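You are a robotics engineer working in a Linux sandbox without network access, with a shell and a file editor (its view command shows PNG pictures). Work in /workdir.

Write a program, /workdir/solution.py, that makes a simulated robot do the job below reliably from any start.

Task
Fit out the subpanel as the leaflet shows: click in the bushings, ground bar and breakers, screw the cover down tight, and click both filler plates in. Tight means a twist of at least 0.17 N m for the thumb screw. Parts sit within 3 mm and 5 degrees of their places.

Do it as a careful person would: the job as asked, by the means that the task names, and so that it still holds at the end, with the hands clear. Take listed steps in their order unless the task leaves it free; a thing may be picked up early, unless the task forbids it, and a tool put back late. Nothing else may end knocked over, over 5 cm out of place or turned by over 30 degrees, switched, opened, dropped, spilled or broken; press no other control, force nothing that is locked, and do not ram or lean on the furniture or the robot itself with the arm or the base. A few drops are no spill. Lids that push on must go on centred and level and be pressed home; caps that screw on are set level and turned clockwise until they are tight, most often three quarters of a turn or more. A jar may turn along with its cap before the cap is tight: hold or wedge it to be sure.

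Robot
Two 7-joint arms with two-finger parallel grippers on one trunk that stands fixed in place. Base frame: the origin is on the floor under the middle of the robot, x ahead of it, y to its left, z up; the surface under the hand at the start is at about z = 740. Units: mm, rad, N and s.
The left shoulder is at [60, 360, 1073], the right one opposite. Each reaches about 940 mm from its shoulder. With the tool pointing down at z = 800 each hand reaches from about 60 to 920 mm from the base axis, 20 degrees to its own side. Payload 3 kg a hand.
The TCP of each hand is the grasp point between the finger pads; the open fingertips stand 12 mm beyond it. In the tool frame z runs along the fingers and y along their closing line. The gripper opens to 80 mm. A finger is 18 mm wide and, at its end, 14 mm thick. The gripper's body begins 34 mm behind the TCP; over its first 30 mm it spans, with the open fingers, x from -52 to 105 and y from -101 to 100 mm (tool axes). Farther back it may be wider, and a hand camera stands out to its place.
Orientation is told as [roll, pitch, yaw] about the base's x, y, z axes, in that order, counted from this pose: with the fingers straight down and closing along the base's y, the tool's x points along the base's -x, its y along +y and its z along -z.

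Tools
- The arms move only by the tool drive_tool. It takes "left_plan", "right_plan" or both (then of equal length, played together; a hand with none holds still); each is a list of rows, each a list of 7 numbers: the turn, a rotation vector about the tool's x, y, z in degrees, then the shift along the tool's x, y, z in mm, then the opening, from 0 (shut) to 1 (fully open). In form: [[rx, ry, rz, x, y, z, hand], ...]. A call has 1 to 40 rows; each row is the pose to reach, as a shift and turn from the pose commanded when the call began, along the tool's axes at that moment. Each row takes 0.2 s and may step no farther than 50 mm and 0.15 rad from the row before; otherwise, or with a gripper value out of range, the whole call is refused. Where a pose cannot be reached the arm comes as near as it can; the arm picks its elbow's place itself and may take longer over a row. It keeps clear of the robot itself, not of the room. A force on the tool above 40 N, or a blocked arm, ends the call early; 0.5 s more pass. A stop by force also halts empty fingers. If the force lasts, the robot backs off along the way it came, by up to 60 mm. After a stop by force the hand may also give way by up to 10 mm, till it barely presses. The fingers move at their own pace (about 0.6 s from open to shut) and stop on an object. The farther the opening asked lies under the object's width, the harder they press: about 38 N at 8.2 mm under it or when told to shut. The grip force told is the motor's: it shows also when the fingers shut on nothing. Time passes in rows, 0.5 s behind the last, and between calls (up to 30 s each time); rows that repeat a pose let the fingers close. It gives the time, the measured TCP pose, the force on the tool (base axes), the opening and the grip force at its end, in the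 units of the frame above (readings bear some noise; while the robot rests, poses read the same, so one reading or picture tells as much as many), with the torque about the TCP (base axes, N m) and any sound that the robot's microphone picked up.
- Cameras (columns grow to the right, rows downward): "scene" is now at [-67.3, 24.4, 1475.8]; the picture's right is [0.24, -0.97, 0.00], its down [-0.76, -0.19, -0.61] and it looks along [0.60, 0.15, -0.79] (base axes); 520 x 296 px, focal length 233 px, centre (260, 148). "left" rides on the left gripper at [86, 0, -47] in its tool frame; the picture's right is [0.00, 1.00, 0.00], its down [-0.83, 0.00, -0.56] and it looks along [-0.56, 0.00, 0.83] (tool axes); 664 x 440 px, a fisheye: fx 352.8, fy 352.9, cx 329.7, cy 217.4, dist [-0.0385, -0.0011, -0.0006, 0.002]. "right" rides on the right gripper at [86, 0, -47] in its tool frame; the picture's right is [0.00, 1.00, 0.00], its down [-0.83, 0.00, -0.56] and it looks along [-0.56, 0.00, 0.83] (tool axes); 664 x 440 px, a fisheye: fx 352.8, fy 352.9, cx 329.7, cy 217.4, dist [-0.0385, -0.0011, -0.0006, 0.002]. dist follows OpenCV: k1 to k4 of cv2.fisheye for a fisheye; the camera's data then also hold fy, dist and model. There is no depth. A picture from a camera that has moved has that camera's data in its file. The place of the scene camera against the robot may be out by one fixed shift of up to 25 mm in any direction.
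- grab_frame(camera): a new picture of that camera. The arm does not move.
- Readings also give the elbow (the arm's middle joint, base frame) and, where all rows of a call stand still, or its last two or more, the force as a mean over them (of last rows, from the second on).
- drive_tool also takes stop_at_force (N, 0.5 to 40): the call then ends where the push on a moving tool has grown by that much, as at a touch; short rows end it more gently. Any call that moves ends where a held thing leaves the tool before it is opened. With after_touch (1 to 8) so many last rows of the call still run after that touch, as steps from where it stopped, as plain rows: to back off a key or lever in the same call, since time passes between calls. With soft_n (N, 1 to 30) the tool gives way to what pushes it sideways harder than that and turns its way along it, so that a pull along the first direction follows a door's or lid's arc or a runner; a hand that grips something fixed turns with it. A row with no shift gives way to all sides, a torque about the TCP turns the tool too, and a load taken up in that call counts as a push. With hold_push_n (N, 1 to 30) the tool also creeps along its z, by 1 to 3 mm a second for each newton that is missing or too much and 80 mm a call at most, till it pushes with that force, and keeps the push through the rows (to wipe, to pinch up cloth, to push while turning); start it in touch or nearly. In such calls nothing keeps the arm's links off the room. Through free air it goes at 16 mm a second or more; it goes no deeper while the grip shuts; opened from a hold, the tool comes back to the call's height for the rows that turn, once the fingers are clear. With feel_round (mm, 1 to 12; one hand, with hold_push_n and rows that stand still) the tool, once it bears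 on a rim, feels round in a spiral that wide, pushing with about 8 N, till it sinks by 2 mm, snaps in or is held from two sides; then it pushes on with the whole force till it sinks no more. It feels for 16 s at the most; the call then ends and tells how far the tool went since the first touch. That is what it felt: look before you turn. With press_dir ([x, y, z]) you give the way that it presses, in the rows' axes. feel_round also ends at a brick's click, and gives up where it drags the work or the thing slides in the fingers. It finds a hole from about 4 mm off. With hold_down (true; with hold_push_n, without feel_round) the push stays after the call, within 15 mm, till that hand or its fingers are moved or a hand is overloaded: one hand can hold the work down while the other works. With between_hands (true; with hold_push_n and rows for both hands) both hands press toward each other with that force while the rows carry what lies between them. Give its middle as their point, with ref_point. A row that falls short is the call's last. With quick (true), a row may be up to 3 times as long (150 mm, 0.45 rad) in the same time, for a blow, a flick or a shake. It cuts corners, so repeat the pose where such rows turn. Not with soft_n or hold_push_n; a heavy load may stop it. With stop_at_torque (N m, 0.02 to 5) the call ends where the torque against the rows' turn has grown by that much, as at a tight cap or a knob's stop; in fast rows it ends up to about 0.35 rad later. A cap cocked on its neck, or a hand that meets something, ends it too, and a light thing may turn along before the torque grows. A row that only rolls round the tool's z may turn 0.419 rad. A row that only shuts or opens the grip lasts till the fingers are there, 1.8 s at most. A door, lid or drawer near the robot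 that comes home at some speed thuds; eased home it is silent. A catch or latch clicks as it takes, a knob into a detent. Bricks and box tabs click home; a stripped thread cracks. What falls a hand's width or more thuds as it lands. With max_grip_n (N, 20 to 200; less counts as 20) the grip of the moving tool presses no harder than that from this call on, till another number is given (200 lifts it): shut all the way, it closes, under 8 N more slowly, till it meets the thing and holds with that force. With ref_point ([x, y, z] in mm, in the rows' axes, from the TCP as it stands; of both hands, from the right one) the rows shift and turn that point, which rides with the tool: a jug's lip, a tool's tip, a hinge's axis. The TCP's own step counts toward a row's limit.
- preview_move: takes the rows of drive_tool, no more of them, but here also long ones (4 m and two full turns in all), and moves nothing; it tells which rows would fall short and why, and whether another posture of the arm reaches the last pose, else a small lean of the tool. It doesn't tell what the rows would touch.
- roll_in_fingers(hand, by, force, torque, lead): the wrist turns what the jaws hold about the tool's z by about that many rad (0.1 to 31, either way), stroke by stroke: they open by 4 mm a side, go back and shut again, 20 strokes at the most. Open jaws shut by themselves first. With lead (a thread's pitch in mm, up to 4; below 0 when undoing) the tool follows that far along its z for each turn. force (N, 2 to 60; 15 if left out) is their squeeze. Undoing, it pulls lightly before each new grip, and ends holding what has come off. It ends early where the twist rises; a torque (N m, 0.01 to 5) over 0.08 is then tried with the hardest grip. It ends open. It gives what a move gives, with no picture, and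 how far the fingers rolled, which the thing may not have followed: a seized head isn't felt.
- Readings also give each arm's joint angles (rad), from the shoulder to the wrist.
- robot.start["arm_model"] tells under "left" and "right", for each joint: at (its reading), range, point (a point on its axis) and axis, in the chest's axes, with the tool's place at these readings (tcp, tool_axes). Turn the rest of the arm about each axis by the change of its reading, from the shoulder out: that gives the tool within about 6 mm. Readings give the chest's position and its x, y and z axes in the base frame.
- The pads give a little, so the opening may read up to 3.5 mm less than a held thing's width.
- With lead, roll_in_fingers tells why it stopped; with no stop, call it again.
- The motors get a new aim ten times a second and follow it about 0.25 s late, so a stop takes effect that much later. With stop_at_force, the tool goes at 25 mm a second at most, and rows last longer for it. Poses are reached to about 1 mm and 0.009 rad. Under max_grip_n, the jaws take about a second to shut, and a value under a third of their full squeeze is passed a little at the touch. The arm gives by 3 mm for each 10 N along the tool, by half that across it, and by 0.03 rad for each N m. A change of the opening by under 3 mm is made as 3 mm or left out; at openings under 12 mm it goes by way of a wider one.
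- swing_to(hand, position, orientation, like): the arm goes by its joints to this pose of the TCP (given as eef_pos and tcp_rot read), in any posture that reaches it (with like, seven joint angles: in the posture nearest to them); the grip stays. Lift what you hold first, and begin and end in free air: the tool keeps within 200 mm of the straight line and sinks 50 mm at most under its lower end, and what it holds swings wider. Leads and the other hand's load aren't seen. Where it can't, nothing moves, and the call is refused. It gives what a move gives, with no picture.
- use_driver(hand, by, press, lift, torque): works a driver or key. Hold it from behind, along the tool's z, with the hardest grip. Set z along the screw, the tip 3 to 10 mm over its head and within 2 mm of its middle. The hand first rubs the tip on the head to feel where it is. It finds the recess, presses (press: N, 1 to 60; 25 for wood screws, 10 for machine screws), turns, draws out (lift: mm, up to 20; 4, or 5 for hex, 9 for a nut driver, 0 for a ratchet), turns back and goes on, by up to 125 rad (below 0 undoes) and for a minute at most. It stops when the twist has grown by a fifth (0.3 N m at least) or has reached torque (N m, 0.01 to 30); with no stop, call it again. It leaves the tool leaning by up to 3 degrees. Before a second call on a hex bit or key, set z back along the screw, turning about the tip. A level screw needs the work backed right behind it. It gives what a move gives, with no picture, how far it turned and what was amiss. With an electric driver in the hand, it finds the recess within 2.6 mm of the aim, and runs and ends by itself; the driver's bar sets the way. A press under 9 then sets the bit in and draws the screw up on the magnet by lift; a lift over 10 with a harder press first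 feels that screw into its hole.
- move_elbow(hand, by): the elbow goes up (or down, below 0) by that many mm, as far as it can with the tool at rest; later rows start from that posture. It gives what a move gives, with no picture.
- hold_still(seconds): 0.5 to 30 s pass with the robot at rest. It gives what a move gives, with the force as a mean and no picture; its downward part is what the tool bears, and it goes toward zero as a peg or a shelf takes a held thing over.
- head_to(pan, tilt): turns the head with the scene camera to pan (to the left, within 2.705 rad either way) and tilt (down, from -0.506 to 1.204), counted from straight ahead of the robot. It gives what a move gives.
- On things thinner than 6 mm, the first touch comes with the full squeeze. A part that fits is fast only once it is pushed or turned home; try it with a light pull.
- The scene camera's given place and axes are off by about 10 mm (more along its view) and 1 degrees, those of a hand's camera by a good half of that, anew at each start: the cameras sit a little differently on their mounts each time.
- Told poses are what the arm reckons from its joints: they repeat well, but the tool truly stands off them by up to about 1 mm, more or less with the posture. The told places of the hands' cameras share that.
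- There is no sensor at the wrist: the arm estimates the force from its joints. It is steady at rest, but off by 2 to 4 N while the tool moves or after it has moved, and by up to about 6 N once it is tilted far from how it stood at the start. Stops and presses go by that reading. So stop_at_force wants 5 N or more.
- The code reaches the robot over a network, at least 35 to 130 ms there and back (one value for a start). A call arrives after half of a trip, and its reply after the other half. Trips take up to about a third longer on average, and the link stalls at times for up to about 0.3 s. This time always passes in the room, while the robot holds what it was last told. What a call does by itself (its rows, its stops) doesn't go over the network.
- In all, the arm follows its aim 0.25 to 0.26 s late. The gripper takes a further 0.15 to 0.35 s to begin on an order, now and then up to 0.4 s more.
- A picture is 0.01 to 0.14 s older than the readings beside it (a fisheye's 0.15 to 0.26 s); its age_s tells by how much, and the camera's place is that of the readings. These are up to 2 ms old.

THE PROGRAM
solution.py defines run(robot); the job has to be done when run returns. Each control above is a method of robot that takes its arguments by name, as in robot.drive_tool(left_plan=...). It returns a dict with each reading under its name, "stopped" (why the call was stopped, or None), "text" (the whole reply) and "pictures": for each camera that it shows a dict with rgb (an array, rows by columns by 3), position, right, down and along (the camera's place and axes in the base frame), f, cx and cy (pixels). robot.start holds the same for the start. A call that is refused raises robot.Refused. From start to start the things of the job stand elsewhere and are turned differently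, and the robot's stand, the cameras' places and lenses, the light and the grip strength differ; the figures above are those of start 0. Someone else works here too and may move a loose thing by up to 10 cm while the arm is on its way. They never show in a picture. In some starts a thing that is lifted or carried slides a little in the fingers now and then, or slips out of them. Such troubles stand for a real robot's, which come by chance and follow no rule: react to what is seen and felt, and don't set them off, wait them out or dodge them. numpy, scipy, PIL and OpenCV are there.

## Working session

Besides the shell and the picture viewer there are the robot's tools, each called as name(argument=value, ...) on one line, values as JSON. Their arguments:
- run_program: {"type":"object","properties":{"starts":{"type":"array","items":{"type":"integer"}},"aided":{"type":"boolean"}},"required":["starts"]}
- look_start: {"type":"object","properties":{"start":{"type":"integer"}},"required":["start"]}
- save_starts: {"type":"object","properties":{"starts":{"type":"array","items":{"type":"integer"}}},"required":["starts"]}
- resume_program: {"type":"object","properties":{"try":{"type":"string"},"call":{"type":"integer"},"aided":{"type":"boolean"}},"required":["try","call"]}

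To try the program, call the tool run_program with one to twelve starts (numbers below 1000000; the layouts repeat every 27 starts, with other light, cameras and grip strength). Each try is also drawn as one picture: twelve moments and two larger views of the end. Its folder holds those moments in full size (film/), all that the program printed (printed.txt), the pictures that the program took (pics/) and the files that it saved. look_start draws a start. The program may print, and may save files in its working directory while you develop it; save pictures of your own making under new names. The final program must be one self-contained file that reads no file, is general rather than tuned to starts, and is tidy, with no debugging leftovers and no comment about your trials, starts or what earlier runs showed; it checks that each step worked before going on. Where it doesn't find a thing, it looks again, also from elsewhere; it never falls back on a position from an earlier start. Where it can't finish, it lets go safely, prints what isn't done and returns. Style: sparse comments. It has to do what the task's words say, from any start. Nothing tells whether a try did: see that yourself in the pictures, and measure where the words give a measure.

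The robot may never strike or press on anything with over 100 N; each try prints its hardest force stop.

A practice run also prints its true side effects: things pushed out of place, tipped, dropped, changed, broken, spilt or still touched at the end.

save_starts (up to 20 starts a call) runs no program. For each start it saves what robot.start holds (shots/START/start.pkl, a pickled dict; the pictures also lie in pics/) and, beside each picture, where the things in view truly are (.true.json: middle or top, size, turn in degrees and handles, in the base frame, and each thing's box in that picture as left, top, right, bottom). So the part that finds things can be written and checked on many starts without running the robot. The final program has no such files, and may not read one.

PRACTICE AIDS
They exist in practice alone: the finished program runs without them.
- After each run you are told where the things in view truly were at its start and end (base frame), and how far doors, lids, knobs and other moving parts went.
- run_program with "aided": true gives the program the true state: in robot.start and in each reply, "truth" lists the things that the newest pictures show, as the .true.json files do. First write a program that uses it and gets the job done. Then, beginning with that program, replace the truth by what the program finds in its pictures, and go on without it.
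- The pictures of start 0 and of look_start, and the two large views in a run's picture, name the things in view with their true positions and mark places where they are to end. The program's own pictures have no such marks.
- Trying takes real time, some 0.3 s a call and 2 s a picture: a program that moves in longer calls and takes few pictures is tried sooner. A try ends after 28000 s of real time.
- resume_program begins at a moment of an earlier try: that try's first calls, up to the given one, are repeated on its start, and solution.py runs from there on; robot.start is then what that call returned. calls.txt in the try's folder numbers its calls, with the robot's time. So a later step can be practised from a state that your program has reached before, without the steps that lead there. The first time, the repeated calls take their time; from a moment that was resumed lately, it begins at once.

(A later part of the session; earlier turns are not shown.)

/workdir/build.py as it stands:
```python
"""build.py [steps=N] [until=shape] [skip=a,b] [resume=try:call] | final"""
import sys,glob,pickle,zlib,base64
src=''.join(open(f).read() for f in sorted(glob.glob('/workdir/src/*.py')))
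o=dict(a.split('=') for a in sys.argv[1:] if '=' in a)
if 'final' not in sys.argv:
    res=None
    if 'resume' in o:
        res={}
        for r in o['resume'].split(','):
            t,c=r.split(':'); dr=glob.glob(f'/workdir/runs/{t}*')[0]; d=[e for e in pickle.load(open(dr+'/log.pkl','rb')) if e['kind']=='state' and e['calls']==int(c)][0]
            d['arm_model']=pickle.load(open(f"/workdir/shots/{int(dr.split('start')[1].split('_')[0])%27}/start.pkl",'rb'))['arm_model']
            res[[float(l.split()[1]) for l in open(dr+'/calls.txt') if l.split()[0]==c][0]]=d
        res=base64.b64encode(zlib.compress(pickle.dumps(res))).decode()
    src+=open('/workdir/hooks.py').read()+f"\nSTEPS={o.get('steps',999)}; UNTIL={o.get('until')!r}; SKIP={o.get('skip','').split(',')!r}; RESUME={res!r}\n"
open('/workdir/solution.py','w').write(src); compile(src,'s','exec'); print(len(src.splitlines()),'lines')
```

```bash
cd /workdir; for s in 64 67 70 61; do echo "######## $s"; cut -c1-110 runs/027_start$s/printed.txt | sed 's/stopped in row.*//' | grep "install\|feel\|round\|heard\|side\|yaw\|^the\|^no\|\] in \|left the tool\|hover" | grep -v "drive_tool $" | awk '/trial/{exit} {print}' | sed 's/\[0. 0. 0.\]//; s/  */ /g; s/drive_tool heard://; s/tilt 0 w 42.* slot/slot/' | awk '/install/{printf "\n"} /hover|side|yaw|\] in |^the/{printf "\n"} {printf "%s", $0}' ; echo; done
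```

```text
######## 64

the left hand met something on its way to the orange double breaker
 install right [590. 125. 820.] slot 1 [169|38] feel 1.2 [0.3 0.2 1.2]  [170]  snap
the green double breaker slipped out of the right hand
 install right [590. 86. 820.] slot 3 [241|46] feel 6.2 [-0.1 0.6 6.2]  [242|46] round 6.2 [-1.5 0.1 6.2]  [243|46] round 6.1 [-1.8 1.2 6.1]  [244]  snap [279] swing_to heard: thud [279] swing_to stopped (left hand): the held thing left the tool; the commanded pose is now the measured
the red breaker slipped out of the left hand
 install left [590. 55. 820.] slot 5 [337|56] feel 3.9 [0.1 0.3 3.9]  [338|56] round 1.3 [-0.8 -1.8 1.3]  [339]  snap
 install left [590. 37. 820.] slot 6 [380|58] feel 1.2 [ 0.4 -0.3 1.2]  [381]  snap
 install left [590. 18. 820.] slot 7 [422|60] feel 1.5 [ 0.9 -0.2 1.5]  [423]  snap
the right hand met something on its way to the red breaker
 install right [590. -1. 820.] slot 8 [497|68] feel 1.0 [ 0.6 -0.2 1. ]  [498]  snap
 install right [590. -20. 820.] slot 9 [541|70] feel 1.4 [0.5 0.1 1.4]  [542]  snap
 install right [590. -39. 820.] slot 10 [593|73] feel 9.6 [1.5 0.7 9.6]  [594|73] round 9.1 [-1.3 1.4 9.1]  [595|73] round 9.1 [-1. 1.5 9.1]  [599|73] feel 17.7 [ 2. 0.2 17.7]  [600|73] round 9.0 [1.1 0.5 9. ]  [601]  pop [601|73] round 8.3 [-1.3 1.6 8.3]  [602]  snap
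[627] hover [-1.4 -0.2 16.1] [ 0.1 -0.1 0.2] F [ 0.4 0.3 -4.4] 13.8 [629] feel [-1.7 -0.3 8.2] [ 0. -0.1 0.1] F [ 1.1 -1.9 -3.6] 13.8  [630]  pop[630] round 6s [-3.1 -2. 0.2] [ 0.3 -0. 0.1] F [ 2.4 2.7 -3.9] 13.8 
[633] in [-3.4 -2. 0.8] [-0.1 0.1 -0. ] F [ 4. 3. -5.4] 13.8 
[634] side (1, 0) [-1. -2.1 0.7] [-0.2 0.1 -0. ] F [-0.1 -0.9 -4.2] 13.8 
[637] side (-1, 0) [-3. -2.2 0.3] [ 0. 0.1 -0. ] F [ 0.9 -0.3 -3.4] 13.8 
[639] side (0, 1) [-3.3 -0.1 0.9] [-0.3 -0. -0. ] F [ 1.3 -1. -4.2] 13.8 
[641] side (0, -1) [-3. -2. 0.3] [-0. -0. -0.] F [ 6.1 1.7 -4.2] 13.8 
[645] yaw 1.5 [-3.3 -2.2 0.9] [-0.3 -0.1 -0.2] F [ 7.9 1.3 -5.7] 13.8 
[649] yaw -1.5 [-3.5 -2.2 1. ] [-0.1 0.1 0.2] F [ 6.3 0.8 -3.2] 13.8 [657] round 8s [ 0.7 -0. 1.6] [ 0.1 -1.3 -0.2] F [ 0.9 0.4 -2.4] 13.8 [668] round 9s [ 1.7 0.5 -0.2] [-0.2 0.5 -1.3] F [ 1.7 3.8 -4.3] 14.0  [691]  snap[691] round 1s [0.8 0.7 7. ] [ 0. 0.2 -0.3] F [ 2.1 -0.1 -0.6] 14.0 [692] round 5s [ 1. 0.3 -0.2] [ 0.1 -3. -0.2] F [ 0.2 -2. -1.9] 14.0  [702]  pop[702] round 6s [5.4 0.7 6.4] [ 0.1 -1.3 0.4] F [ 0.2 -0.9 -1.9] 14.0  [703]  snap[703] round 5s [4.2 0.6 6.5] [ 0.2 -1.3 0.4] F [ 1.5 -0.9 -0.4] 14.0  [704]  pop[704] round 5s [ 1.4 0.5 -0.7] [ 0.2 -2.9 0.4] F [ 0.8 0.2 -0.3] 14.0 [726] round 17s [ 2.1 -0.4 -1.3] [-0.2 -1.7 -0.3] F [11.8 -3.6 1.6] 14.0  [728]  pop, pop [729]  snap, snap
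######## 67

 install left [590. 275. 821.] slot 1 [142|33] feel 1.3 [0.5 0.2 1.3]  [143]  snap
 install right [590. 237. 820.] slot 3 [202|36] feel 1.2 [0.4 0.5 1.2]  [203]  snap
 install right [590. 206. 820.] slot 5 [250|39] feel 1.4 [1.2 0.4 1.4]  [251]  snap
 install left [590. 187. 820.] slot 6 [280|40] feel 1.3 [1.1 0. 1.3]  [281]  snap
 install left [590. 168. 820.] slot 7 [332|43] feel 1.5 [1. 0.5 1.5]  [333]  snap
 install right [590. 149. 820.] slot 8 [375|45] feel 1.5 [0.7 0.3 1.5]  [376]  snap
 install right [590. 130. 820.] slot 9 [417|47] feel 1.4 [0.6 0.1 1.4]  [418]  snap
the right hand met something on its way to the blue breaker
 install right [590. 111. 821.] slot 10 [484|55] feel 1.0 [0.4 0.6 1. ]  [485]  snap
[508] hover [-1.2 0.3 15.9] [-0. 0.1 0.1] F [-1.5 -1. -4.2] 13.9 [510] feel [-0.6 -0.3 0.1] [ 0.2 -0.1 0.1] F [-3.1 -1.1 3. ] 13.9 
[513] in [-0.9 -0.6 0.3] [-0.1 -0.1 0.1] F [-1.1 -0.9 -0.1] 13.9  [514]  pop
[514] side (1, 0) [ 1.4 -0.3 0.3] [-0.1 -0.1 0.1] F [-1.6 -1.2 -0.9] 13.9  [515]  snap
[517] side (-1, 0) [-0.9 -1.3 0.3] [ 0. -0.1 0. ] F [ 0.5 -1.2 -0.6] 13.9 
[519] side (0, 1) [-0.9 0. 0.3] [ 0. -0.1 0. ] F [-0.2 -2.9 -0.8] 13.9 
[522] side (0, -1) [-0.6 -1.8 -0.1] [ 0. -0.1 0. ] F [-0.7 0.2 -1.7] 13.9 
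[524] yaw 1.5 [ 0.1 -1. 0.4] [-0.2 -0.2 -0.6] F [-0. -2.6 -1.5] 13.9 
[527] yaw -1.5 [-0.8 -0.3 0.6] [-0.2 -0.4 0.3] F [ 2.4 -2.2 -0.9] 13.9 [537] round 6s [ 0.6 -1. 2.2] [ 0.1 0.8 -0.1] F [-1.1 -0.6 -1.6] 13.9 [538] round 17s [-2.2 -0.6 1.3] [0.1 2.7 1.9] F [-0.4 -1.9 2.6] 14.2 [548] round 3s [-1.6 -1.1 -0.1] [ 0.2 0.9 -0.1] F [-0.3 0.2 -3.1] 13.9 [560] round 18s [-2. 0.7 -2.1] [0.3 0.5 1.6] F [ 2.9 -14.8 4. ] 14.2  [564]  pop, pop[572] round 3s [ 1.3 0.2 -0.6] [ 0.3 -2. -0.1] F [-1.1 -1.6 -3.5] 13.9 [582] round 3s [ 0.5 -1.1 0.7] [ 0.4 -0.8 0.1] F [-1.4 -0.3 -3.4] 13.9 [594] round 6s [-1.8 -0.8 -0.5] [ 0.5 -0. -0.3] F [-0.8 0.7 -2.4] 13.9 [614] round 10s [-0.5 -1.1 -0. ] [0.5 0.3 0.1] F [-0.1 1.5 -1.2] 13.9 
######## 70

the right hand did not get hold of the orange double breaker
 install left [590. 125. 820.] slot 1 [162|38] feel 1.3 [0.8 0.2 1.3]  [163]  snap
 install right [590. 87. 820.] slot 3 [189|39] feel 1.4 [-0.1 0.1 1.4]  [190]  snap
 install left [590. 56. 821.] slot 5 [255|43] feel 0.8 [1.4 0. 0.8]  [256]  snap
the right arm finds no clear way
 raise Trouble(f"the {arm.side} arm finds no clear way")
 raise Trouble(f"the {arm.side} arm finds no clear way")
######## 61

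 install left [590. 76. 820.] slot 1 [162|34] feel 1.4 [ 1.5 -0.1 1.4]  [163]  snap
 install right [590. 38. 821.] slot 3 [233|38] feel 6.3 [0.5 0.6 6.3]  [234|38] round 1.1 [1.1 0. 1.1]  [235]  snap
the red breaker slipped out of the right hand
the red breaker is not where it wasno hand can get at a red breakerno hand can get at a red breakernot done: red breaker in slot 5
the right hand met something on its way to the yellow breaker
the right hand met something on its way to the yellow breaker
the right hand met something on its way to the yellow breaker
the right hand met something on its way to the yellow breakernot done: yellow breaker in slot 6
the right hand met something on its way to the blue breaker
the right hand met something on its way to the blue breaker
the right hand met something on its way to the blue breaker
the right hand met something on its way to the blue breakernot done: blue breaker in slot 7no hand can get at a red breakerno hand can get at a red breakerno hand can get at a red breakerno hand can get at a red breakernot done: red breaker in slot 8
the right hand met something on its way to the yellow breaker
 install right [590. -69. 821.] slot 9 [647] swing_to heard: thud [647] swing_to stopped (right hand): the held thing left the tool; the commanded pose is now the measure
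the yellow breaker slipped out of the right hand
the right hand met something on its way to the yellow breaker
 install left [590. -68. 820.] slot 9 [725|150] feel 0.9 [ 1.7 -0.1 0.9]  [726]  snap
the right hand met something on its way to the blue breaker
the right hand met something on its way to the blue breaker
the right hand met something on its way to the blue breaker
the right hand met something on its way to the blue breakernot done: blue breaker in slot 10
[856] hover [-1.4 0.1 15.6] [ 0.1 0.2 -0. ] F [-1.3 1.1 -4.2] 14.0 [858] feel [-0.8 -0.3 9.1] [ 0. 0.2 -0.2] F [-0.7 -3.1 -3.3] 14.0 [859] round 5s [-0.8 -2.2 0.2] [ 0.2 0.1 -0.2] F [-0.6 3.9 0. ] 14.0 
[862] in [-0.9 -2.3 0.6] [-0.1 0.1 -0.2] F [ 1. 5. -5.1] 14.0 
[863] side (1, 0) [ 1.3 -2. 1.3] [-0.1 0.3 -0. ] F [-2.8 2. -3.5] 14.0 
[866] side (-1, 0) [-0.7 -2.3 0.1] [ 0. 0.1 -0.2] F [ 1.2 2.8 -4.2] 14.0 
[868] side (0, 1) [-0.5 -0.3 0.8] [-0.4 0.1 -0.2] F [-0.9 -3.9 -0.4] 14.0 
[872] side (0, -1) [-0.8 -2.2 0.5] [-0.1 0.1 -0.1] F [-1.1 1.7 -2.6] 14.0 
[874] yaw 1.5 [-0.5 -2.1 0.9] [-0.4 0.2 -0.5] F [ 2. 2.5 -3.9] 14.0 
[878] yaw -1.5 [-1.1 -2.2 0.8] [-0.1 0.2 0.1] F [ 2. 5. -3.4] 14.0  [897]  pop[897] round 7s [-0.2 0.3 -0.5] [ 0.4 1. -0.7] F [-1.4 3.7 -2.4] 14.0  [898]  snap
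```

View /workdir/runs/027_start70/film.png

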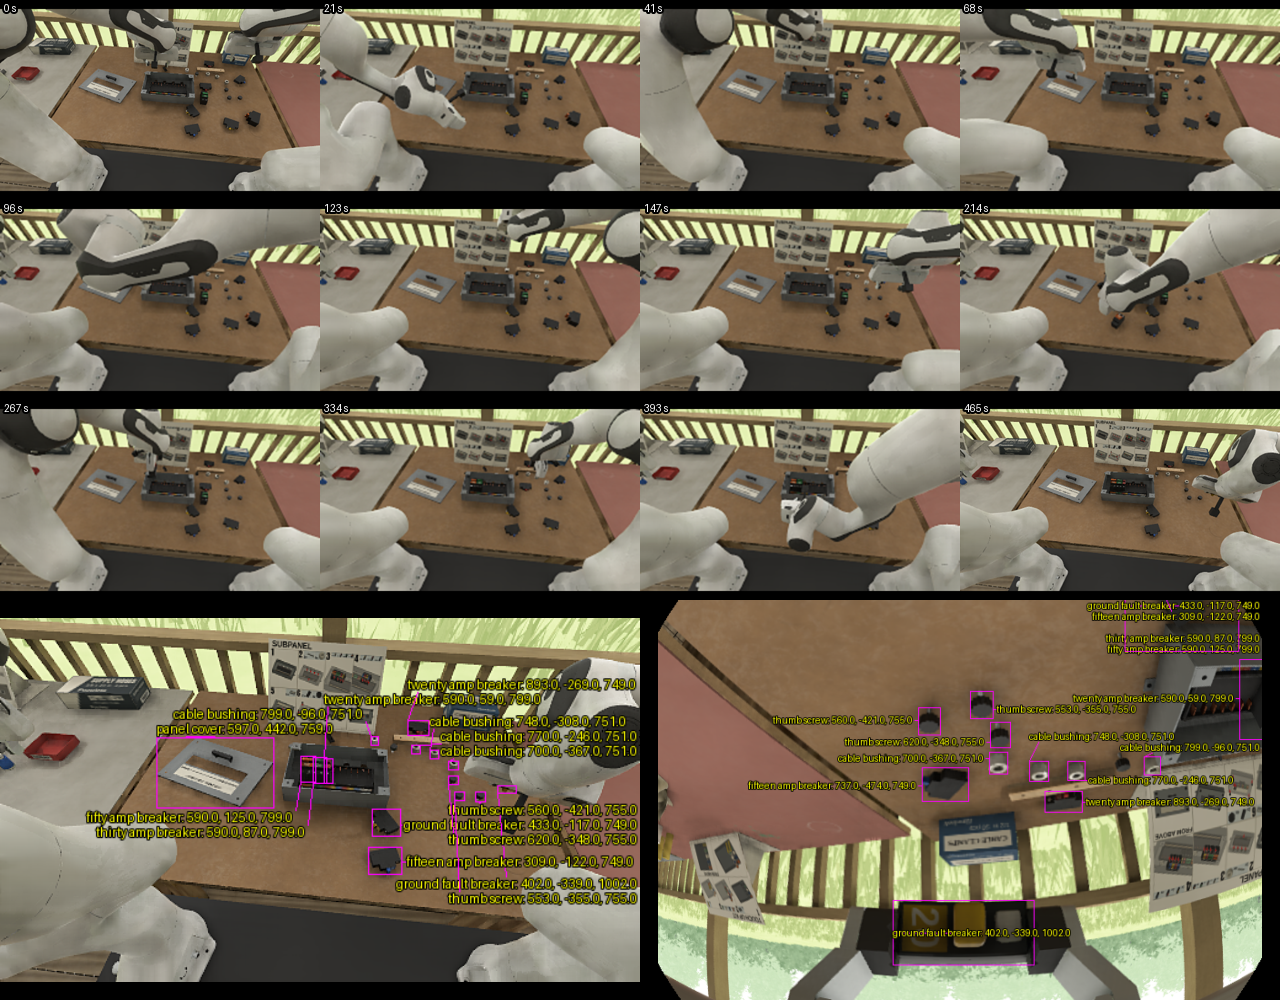

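```bash
cd /workdir; ls; wc -l src/*.py hooks.py build.py; cat src/a_core.py
```

```text
all.py
box0.pkl
build.py
cal0.pkl
cal0r.pkl
dev.py
ex.sh
exp.py
exps
hooks.py
lg.py
mv.py
old
pics
runs
shots
show.py
show2.py
solution.py
src
start0
t6.py
t9.py
tools
tr.py
v
xlib.py
   159 src/a_core.py
   200 src/b_models.py
   479 src/c_vision.py
   101 src/d_arm.py
   158 src/e_scene.py
   473 src/f_plan.py
   372 src/g_job.py
    81 hooks.py
    15 build.py
  2038 total
"""Fits out a subpanel: bushings, ground bar, breakers, cover, thumb screws and filler plates."""
import collections
import dataclasses
import functools
import itertools

import cv2
import numpy as np
from scipy import ndimage
from scipy.optimize import least_squares
from scipy.spatial import ConvexHull
from scipy.spatial.transform import Rotation

X, Y, Z = np.eye(3)
DOWN = np.diag([-1.0, 1.0, -1.0])
DEG = np.pi / 180
TABLE_Z = 740.0


class Trouble(Exception):
    """A step went wrong in a way that a new look and a new plan may mend."""


# ---------------------------------------------------------------- poses

def unit(v):
    v = np.asarray(v, float)
    return v / (np.linalg.norm(v, axis=-1, keepdims=True) + 1e-12)


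def pose(R=None, p=(0, 0, 0)):
    T = np.eye(4)
    if R is not None:
        T[:3, :3] = R
    T[:3, 3] = p
    return T


def shift(*p):
    return pose(None, p if len(p) == 3 else p[0])


def turn(axis, angle=1.0):
    return pose(Rotation.from_rotvec(np.asarray(axis, float) * angle).as_matrix())


def twist(v):
    return pose(Rotation.from_rotvec(v[:3]).as_matrix(), v[3:])


def about(point, T):
    return shift(point) @ T @ shift(-np.asarray(point))


def inv(T):
    return np.linalg.inv(T)


def apply(T, points):
    return np.asarray(points, float) @ np.swapaxes(T[..., :3, :3], -1, -2) + (
        T[..., None, :3, 3] if T.ndim > 2 else T[:3, 3])


def rotvec(T):
    return Rotation.from_matrix(T[..., :3, :3]).as_rotvec()


def apart(A, B):
    """Distance and angle between two poses."""
    return np.linalg.norm(A[:3, 3] - B[:3, 3]), np.linalg.norm(rotvec(inv(A) @ B))


def raised(T, height):
    return shift(0, 0, height) @ T


# ---------------------------------------------------------------- arm kinematics

class Kinematics:
    def __init__(self, model, chest):
        self.at = np.array(model["at"])
        self.low, self.high = np.array(model["range"]).T
        self.points = apply(chest, model["point"])
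        self.axes = unit(np.array(model["axis"]) @ chest[:3, :3].T)
        self.tool = chest @ pose(Rotation.from_matrix(np.array(model["tool_axes"]).T).as_matrix(), model["tcp"])
        self.cross = np.cross(np.eye(3), self.axes[:, None])
        self.sense = np.sign(self.axes[0, 2])

    def forward(self, q):
        """Tool poses, joint points and joint axes for a batch of postures."""
        n = len(q)
        R, p = np.tile(np.eye(3), (n, 1, 1)), np.zeros((n, 3))
        points, axes = np.zeros((n, 7, 3)), np.zeros((n, 7, 3))
        for j, K in enumerate(self.cross):
            points[:, j], axes[:, j] = R @ self.points[j] + p, R @ self.axes[j]
            a = (q[:, j] - self.at[j])[:, None, None]
            R = R @ (np.eye(3) + np.sin(a) * K + (1 - np.cos(a)) * (K @ K))
            p = points[:, j] - R @ self.points[j]
        T = np.tile(np.eye(4), (n, 1, 1))
        T[:, :3, :3], T[:, :3, 3] = R @ self.tool[:3, :3], R @ self.tool[:3, 3] + p
        return T, points, axes

    def refine(self, goals, q, steps=25, roll_freely=False):
        """Damped least squares from the given postures. Returns the postures and which reach their goal."""
        q = q.copy()
        low, high = self.low + 0.12, self.high - 0.12
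        low[3] = 0.50
        for step in range(steps + 1):
            T, points, axes = self.forward(q)
            error = np.c_[(goals[:, :3, 3] - T[:, :3, 3]) / 300,
                          rotvec(goals[:, :3, :3] @ T[:, :3, :3].transpose(0, 2, 1))]
            size = np.linalg.norm(error, axis=1)
            if step == steps or np.all(size < 1e-3):
                break
            J = np.concatenate([np.cross(axes, T[:, None, :3, 3] - points) / 300, axes], axis=2)
            free = np.clip(np.minimum(q - low, high - q) / 0.25, 0.04, 1) * [1, 1, 0.3, 1, 1, 1, 1]
            JW = J * free[:, :, None]
            damping = (1e-4 + 0.05 * size ** 2)[:, None, None] * np.eye(6)
            move = (JW @ np.linalg.solve(J.transpose(0, 2, 1) @ JW + damping, error[:, :, None]))[:, :, 0]
            q += move * np.minimum(1, 0.5 / (np.abs(move).max(1, keepdims=True) + 1e-9))
            if roll_freely:
                q[:, :6] = np.clip(q[:, :6], low[:6], high[:6])
            else:
                q = np.clip(q, low, high)
        if roll_freely:
            middle = (low[6] + high[6]) / 2
            q[:, 6] = (q[:, 6] - middle + np.pi) % (2 * np.pi) - np.pi + middle
        return q, (size < 4e-3) & (q[:, 6] >= low[6]) & (q[:, 6] <= high[6])

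    def may_reach(self, goals):
        return np.linalg.norm(goals[:, :3, 3] - 207 * goals[:, :3, 2] - self.points[0], axis=1) < 812

    def solve(self, goals):
        """Elbow-up postures for a batch of tool poses, and which of them were found."""
        goals = np.asarray(goals).reshape(-1, 4, 4)
        best, found = np.tile(self.at, (len(goals), 1)), np.zeros(len(goals), bool)
        flange = goals[:, :3, 3] - 207 * goals[:, :3, 2] - self.points[0]
        for swivel, wrist in ((0, 0), (0.8, 0.8), (-0.8, -0.8), (0.4, -1.5), (-0.4, 1.5)):
            todo = np.flatnonzero(self.may_reach(goals) & ~found)
            if not len(todo):
                break
            q = np.tile([0, 0.3, swivel, 1.9, wrist, 0.9, 0.0], (len(todo), 1))
            q[:, 0] = self.sense * np.arctan2(flange[todo, 1], flange[todo, 0]) - 0.6 * swivel
            T, _, axes = self.forward(q)
            want, have = goals[todo, :3, 0], T[:, :3, 0]
            q[:, 6] = np.arctan2((np.cross(have, want) * axes[:, 6]).sum(1), (have * want).sum(1))
            q, ok = self.refine(goals[todo], q, roll_freely=True)
            ok &= (self.forward(q)[1][:, 3, 2] > self.points[0, 2] - 130) & (np.abs(q[:, 2]) < 1.9)
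            best[todo[ok]], found[todo[ok]] = q[ok], True
        return best, found

    def balls(self, q):
        """Spheres that cover the forearm and wrist, as centres (n, k, 3) and radii (k)."""
        T, points, axes = self.forward(q)
        elbow, wrist, side = points[:, 3], points[:, 5], axes[:, 5]
        flange = T[:, :3, 3] - 207 * T[:, :3, 2]
        centres = [elbow, 0.7 * elbow + 0.3 * wrist, 0.35 * elbow + 0.65 * wrist, wrist + 50 * side,
                   wrist - 50 * side, flange, flange + 60 * T[:, :3, 2]]
        return np.stack(centres, axis=1), np.array([100, 85, 95, 62, 62, 60, 52.0])
```

```bash
cd /workdir; cat src/b_models.py
```

```text
# ---------------------------------------------------------------- shapes

class Solid:
    """A convex piece with one look, its bounding planes and points along its edges."""

    def __init__(self, corners, look, spacing=3.0, facing=None):
        self.corners, self.look, self.facing = np.asarray(corners, float), look, facing
        hull = ConvexHull(self.corners)
        self.faces = self.corners[hull.simplices]
        self.planes = np.unique(hull.equations.round(6), axis=0)
        rows = []
        for f, (simplex, neighbours) in enumerate(zip(hull.simplices, hull.neighbors)):
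            for k, g in enumerate(neighbours):
                n, m = hull.equations[f, :3], hull.equations[g, :3]
                if g > f and n @ m < 0.9999:
                    a, b = self.corners[np.delete(simplex, k)]
                    count = max(1, round(np.linalg.norm(b - a) / spacing))
                    rows += [[a + (b - a) * (i + 0.5) / count, unit(b - a), n, m] for i in range(count)]
        self.edges = np.array(rows)

    def depth(self, points):
        """How far outside the points lie (negative inside)."""
        return (points @ self.planes[:, :3].T + self.planes[:, 3]).max(-1)

    def span(self, origin, direction):
        """Where lines enter and leave the solid; a line misses if it leaves first."""
        rate = direction @ self.planes[:, :3].T
        rate = np.where(np.abs(rate) < 1e-9, 1e-9, rate)
        t = -(origin @ self.planes[:, :3].T + self.planes[:, 3]) / rate
        return np.where(rate < 0, t, -np.inf).max(-1), np.where(rate > 0, t, np.inf).min(-1)

    def skin(self, spacing):
        """The corners, and points about that far apart on the faces."""
        points = []
        for a, b, c in self.faces:
            n = int(2 * max(np.linalg.norm(e) for e in (a - b, b - c, c - a)) / spacing) + 1
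            points += [a + (b - a) * i / n + (c - a) * j / n for i in range(n + 1) for j in range(n + 1 - i)]
        points = np.array(points)
        return np.vstack([self.corners, points[np.unique(np.rint(points / spacing), axis=0, return_index=True)[1]]])


def both(size):
    return (-size, size) if np.isscalar(size) else size


def slab(x, y, z, look="dark", **options):
    return Solid(list(itertools.product(both(x), both(y), both(z))), look, **options)


def drum(radius, z, look="dark", x=0.0, sides=24):
    ring = np.arange(sides) * 2 * np.pi / sides
    return Solid([(x + radius * np.cos(a), radius * np.sin(a), h) for a in ring for h in z], look)


def circle(radius, x, y, z, count=12):
    """Points and tangents along a round mark on a top face."""
    return [((x + radius * np.cos(a), y + radius * np.sin(a), z), (-np.sin(a), np.cos(a), 0))
            for a in np.arange(count) * 2 * np.pi / count]


@dataclasses.dataclass(eq=False)
class Shape:
    name: str
    look: str
    solids: list
    rests: list = ()       # turns that lay it down in other ways than upright
    count: int = 1
    symmetry: int = 1      # like positions in a turn about z
    pinches: list = ()     # where jaws can close on it: middle, closing line, width, degrees it lines up by itself
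    marks: list = ()       # edges of colour on faces that look along z
    flips: list = ()       # turns that keep the outline, but move the badge
    badge: tuple = ()      # points, the way they face, and a measure of their colour

    def __post_init__(self):
        self.corners = np.vstack([s.corners for s in self.solids])
        self.middle = (self.corners.min(0) + self.corners.max(0)) / 2
        self.radius = np.linalg.norm(self.corners - self.middle, axis=1).max()
        self.round = self.symmetry > 2
        self.alike = np.array([turn(Z, 2 * np.pi * k / self.symmetry) for k in range(self.symmetry)])
        self.marks = np.array(self.marks, float).reshape(-1, 2, 3)
        self.rests = [self.settled(R @ shift(-self.middle), 0) for R in (np.eye(4), *self.rests)]

    def settled(self, T, z):
        return raised(T, z - apply(T, self.corners)[:, 2].min())

    def depth(self, points):
        return np.min([s.depth(points) for s in self.solids], axis=0)

    def shown(self, T):
        """The solids whose look can be relied on; bare metal mirrors the table, except on top."""
        return [s for s in self.solids if s.look != "mirror" and (s.facing is None or T[2, :3] @ s.facing > 0.6)]

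    def skin(self):
        return np.vstack([s.skin(max(5.0, self.radius / 12)) for s in self.solids])


def chroma(colours):
    return 1 - colours.min(-1) / (colours.max(-1) + 12)


def greenness(colours):
    return colours @ [-3, 3, 0] / (colours.sum(-1) + 30)


def coolness(colours):
    return colours @ [-3, 0, 3] / (colours.sum(-1) + 30)


def breaker_shape(name, half, count):
    solids = [slab(half, 38, (0, 41)), slab(half, 21, (41, 53)), slab(half - 2.5, 4.5, (53, 66), "toggle")]
    pinches = [((0, 0, 48), Y, 42, 15)] + [((0, y, 20.5), Z, 41, 20) for y in (-32, 32)]
    pinches += [((0, y, z), X, 2 * half, 35) for y, z in ((0, 40), (0, 25), (-25, 30), (25, 30))]
    label = np.array([(x * (half - 4), y, 53.3) for x in (-1, 0, 1) for y in (-18, -15, -12, -9)])
    rests = [turn(Y, 90 * DEG), turn(Y, -90 * DEG), turn(X, 90 * DEG), turn(X, -90 * DEG)]
    return Shape(name, "dark", solids, rests, count, pinches=pinches, flips=[turn(Z, np.pi)], badge=(label, Z, chroma))


def bar_shape():
    screws = np.arange(-45, 46, 15)
    solids = [slab(55, 5, (0, 14), "mirror"), *(drum(3.5, (14, 16), "mirror", x, 8) for x in screws),
              slab(55, 5, (13.5, 14), "pale", facing=Z), slab(55, 5, (0, 0.5), "pale", facing=-Z),
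              slab(55, (4.5, 5), (0, 14), "pale", facing=Y), slab(55, (-5, -4.5), (0, 14), "pale", facing=-Y)]
    pinches = [((x, 0, 8), line, width, 45) for x in screws for line, width in ((Y, 10), (Z, 16))]
    return Shape("ground bar", "pale", solids, [turn(X, 90 * DEG), turn(X, np.pi)], 1, 2, pinches,
                 marks=[mark for x in screws for mark in circle(3.5, x, 0, 16.01, 8)],
                 flips=[about((0, 0, 7), turn(X, np.pi))],
                 badge=(np.array([(x, 0, 16.01) for x in screws]), None, greenness))


CORNERS = [(-144, 83), (144, -83), (144, 83), (-144, -83)]
KNOCKOUTS = [(x, 71) for x in (-90, -30, 30, 90)]
SLOTS = np.arange(12) * 19 - 104.5


def box_shape():
    marks = [((x + 9.5, y, 27), Y) for x in SLOTS[[1, 3, 4, 5, 6, 7, 8, 9]] for y in (-52.5, -51, -49.5, -48)]
    marks += [mark for x, y in KNOCKOUTS for mark in circle(11, x, y, 10.5, 16)]
    marks += [mark for x, y in CORNERS for mark in circle(3.5, x, y, 69.01)]
    return Shape("box", "grey", [slab(160, 100, (0, 69), "grey", spacing=6), slab(176, 11, (0, 2.5), "mirror")], marks=marks)


NARROW, WIDE = breaker_shape("breaker", 9, 6), breaker_shape("double breaker", 18.5, 2)
BAR, BOX = bar_shape(), box_shape()
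BUSHING = Shape("bushing", "pale", [drum(13.7, (6, 23), "pale"), drum(10.5, (0, 6), "pale"), drum(7, (0, 23), "hole")],
                [turn(X, np.pi), turn(X, 90 * DEG)], 4, 24, [((0, 0, 15), X, 27.4, 25)])
SCREW = Shape("thumb screw", "dark", [drum(12, (18, 30)), drum(7, (14, 18), "grey", sides=12),
                                      drum(2.5, (0, 14), "grey", sides=8)],
              [turn(X, np.pi), turn(X, 90 * DEG)], 4, 24, [((0, 0, 24), X, 24, 25)],
              flips=[about((0, 0, 24), turn(Y, np.pi))],
              badge=(np.array([(0, 0, z) for z in (5, 8, 11, 14, 16)]), None, coolness))
FILLER = Shape("filler plate", "dark", [slab(9, 24, (5.5, 7.5)), slab(8.5, 21, (0, 5.5)), slab(2.5, 12, (7.5, 21.5))],
               [turn(Y, 115 * DEG), turn(Y, 85 * DEG), turn(Y, np.pi)], 2, 2,
               [((0, 0, 15), Y, 24, 10), ((0, 0, 15), X, 5, 50), ((0, 0, 5), Y, 48, 18), ((0, 0, 5), X, 18, 40)])
COVER = Shape("cover", "grey", [slab(164, 104, (0, 10), "grey", spacing=6), slab(114.5, 22, (0, 10), "hole", spacing=9),
                                slab(40, (-51, -37), (10, 38))],
              marks=[mark for x, y in CORNERS for mark in circle(3.5, x, y, 10.01)])
PARTS = [WIDE, NARROW, BAR, BUSHING, SCREW, FILLER]


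class Thing:
    def __init__(self, shape, T, colour=None, share=1.0):
        self.shape, self.T, self.colour, self.share = shape, T, colour, share

    @property
    def middle(self):
        return apply(self.T, self.shape.middle)

    @property
    def name(self):
        return f"{self.colour} {self.shape.name}" if self.colour else self.shape.name

    def depth(self, points):
        return self.shape.depth(apply(inv(self.T), points))

    def overlaps(self, other, by=3.0):
        if np.linalg.norm(self.middle - other.middle) > self.shape.radius + other.shape.radius:
            return False
        return any(b.depth(apply(a.T, np.vstack([a.shape.skin, a.shape.middle]))).min() < -by
                   for a, b in ((self, other), (other, self)))


# The hand in its tool frame: body, the block behind it, camera, camera stalk and wrist.
HAND = [Solid([(x * half, y * 101, z) for x in (-1, 1) for y in (-1, 1) for half, z in ((21, -34), (27, -60), (27, -110))],
              "hand"),
        slab((-52, -20), 17, (-82, -44)), slab((78, 110), 16, (-82, -47)),
        Solid([(x, y, z + dz) for x, z in ((26, -94), (80, -70)) for y in (-12, 12) for dz in (-12, 12)], "hand"),
        drum(45, (-170, -100), sides=12)]


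@functools.lru_cache(None)
def finger_solids(gap):
    solids = []
    for side in (1, -1):
        for sections in (((12, 9, 14), (-6, 9, 14)), ((-6, 9, 14), (-20, 10.5, 26), (-40, 10.5, 26))):
            solids.append(Solid([(x * half, side * (gap / 2 + y), z) for z, half, thick in sections
                                 for x in (-1, 1) for y in (0, thick)], "finger", 10))
    return solids
```

```bash
cd /workdir; cat src/d_arm.py
```

```text
# ---------------------------------------------------------------- arms

class Lost(Trouble):
    """What a hand held has slipped out of it."""

    def __init__(self, arm):
        super().__init__(f"the {arm.thing.name} slipped out of the {arm.side} hand")
        self.arm = arm


class Arm:
    """One arm with its latest readings. Moves are reckoned from the measured pose."""

    def __init__(self, robot, side):
        self.robot, self.side, self.sign = robot, side, 1 if side == "left" else -1
        chest = pose(np.array(robot.start["chest axes"]).T, robot.start["chest position"])
        self.kinematics = Kinematics(robot.start["arm_model"][side], chest)
        self.mount, self.offset, self.opening = np.zeros(6), np.zeros(3), 80.0
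        self.thing, self.hold, self.width = None, None, 0.0
        self.clicked = self.popped = False
        self.read(robot.start)

    def read(self, reply):
        def value(name):
            return np.array(reply[f"{self.side}_{name}"], float)
        self.T = pose(Rotation.from_euler("xyz", value("tcp_rot")).as_matrix() @ DOWN, value("eef_pos"))
        self.q, self.gap, self.force = value("joint angles"), float(value("finger_gap")), value("wrist_force")
        self.stopped, self.text = reply.get("stopped"), reply.get("text", "")
        sounds = " ".join(line for line in self.text.splitlines() if "heard" in line)
        self.clicked |= "snap" in sounds or "click" in sounds
        self.popped |= "pop" in sounds
        if self.thing and self.opening == 0 and not self.holds(self.width):
            raise Lost(self)

    def holds(self, width):
        return max(0.5 * width, width - 5) < self.gap < width + 2.5

    def send(self, rows, **options):
        """Plays poses given in the tool's present frame."""
        plan = [[*(rotvec(T) / DEG).tolist(), *T[:3, 3].tolist(), float(np.clip(self.opening / 80, 0, 1))] for T in rows]
        self.read(self.robot.drive_tool(**{f"{self.side}_plan": plan}, **options))

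    def step(self, move, stride=40.0, **options):
        """A straight move given in the tool's frame; False if something stopped it."""
        vector = np.r_[rotvec(move), move[:3, 3]]
        count = int(np.ceil(max(np.linalg.norm(vector[3:]) / stride, np.linalg.norm(vector[:3]) / 0.12, 1)))
        self.send([twist(vector * (k + 1) / min(count, 40)) for k in range(min(count, 40))], **options)
        return not self.stopped

    def go(self, goal, stride=40.0, **options):
        return self.step(inv(self.T) @ goal, stride, **options)

    def rise(self, height, stride=40.0, **options):
        return self.go(raised(self.T, height), stride, **options)

    def settle(self, goal):
        for _ in range(3):
            self.go(goal, 25)
            if np.all(np.array(apart(self.T, goal)) < (0.45, 0.005)):
                break

    def lower(self, goal):
        """Goes to a pose with care; False if it met something on the way."""
        for _ in range(2):
            if self.go(goal, 10, stop_at_force=8) or apart(self.T, goal)[0] < 2.5:
                return apart(self.T, goal)[0] < 4
        return False

    def feel(self, depth, force=7):
        """Goes down till it touches, and stays there with a light push. Returns whether it touched."""
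        if self.rise(-depth, 1.5, stop_at_force=force):
            return False
        self.rise(-2.5)
        return True

    def feel_round(self, radius):
        self.send([np.eye(4)] * 2, hold_push_n=10, feel_round=radius, press_dir=(-self.T[2, :3]).tolist())

    def set_fingers(self, opening, **options):
        self.opening = opening
        self.send([np.eye(4)], **options)

    def swing(self, goal, q):
        angles = Rotation.from_matrix(goal[:3, :3] @ DOWN).as_euler("xyz")
        self.read(self.robot.swing_to(hand=self.side, position=goal[:3, 3].tolist(), orientation=angles.tolist(),
                                      like=np.asarray(q).tolist()))

    def look(self):
        self.read(self.robot.hold_still(seconds=0.5))
        picture = self.robot.grab_frame(camera=self.side)["pictures"][self.side]
        picture = dict(picture, position=np.array(picture["position"]) - self.offset)
        return View(picture, self.T, self.gap, self.mount)

    def calibrate(self, views):
        self.offset = np.mean([view.told[:3, 3] - (view.tool @ CAMERA)[:3, 3] for view in views], axis=0)
        for view in views:
            view.told[:3, 3] -= self.offset
            view.mount(np.zeros(6))
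        self.mount = calibrate(views, Grid((200, -750), (1000, 850), 1.5))[0]
```

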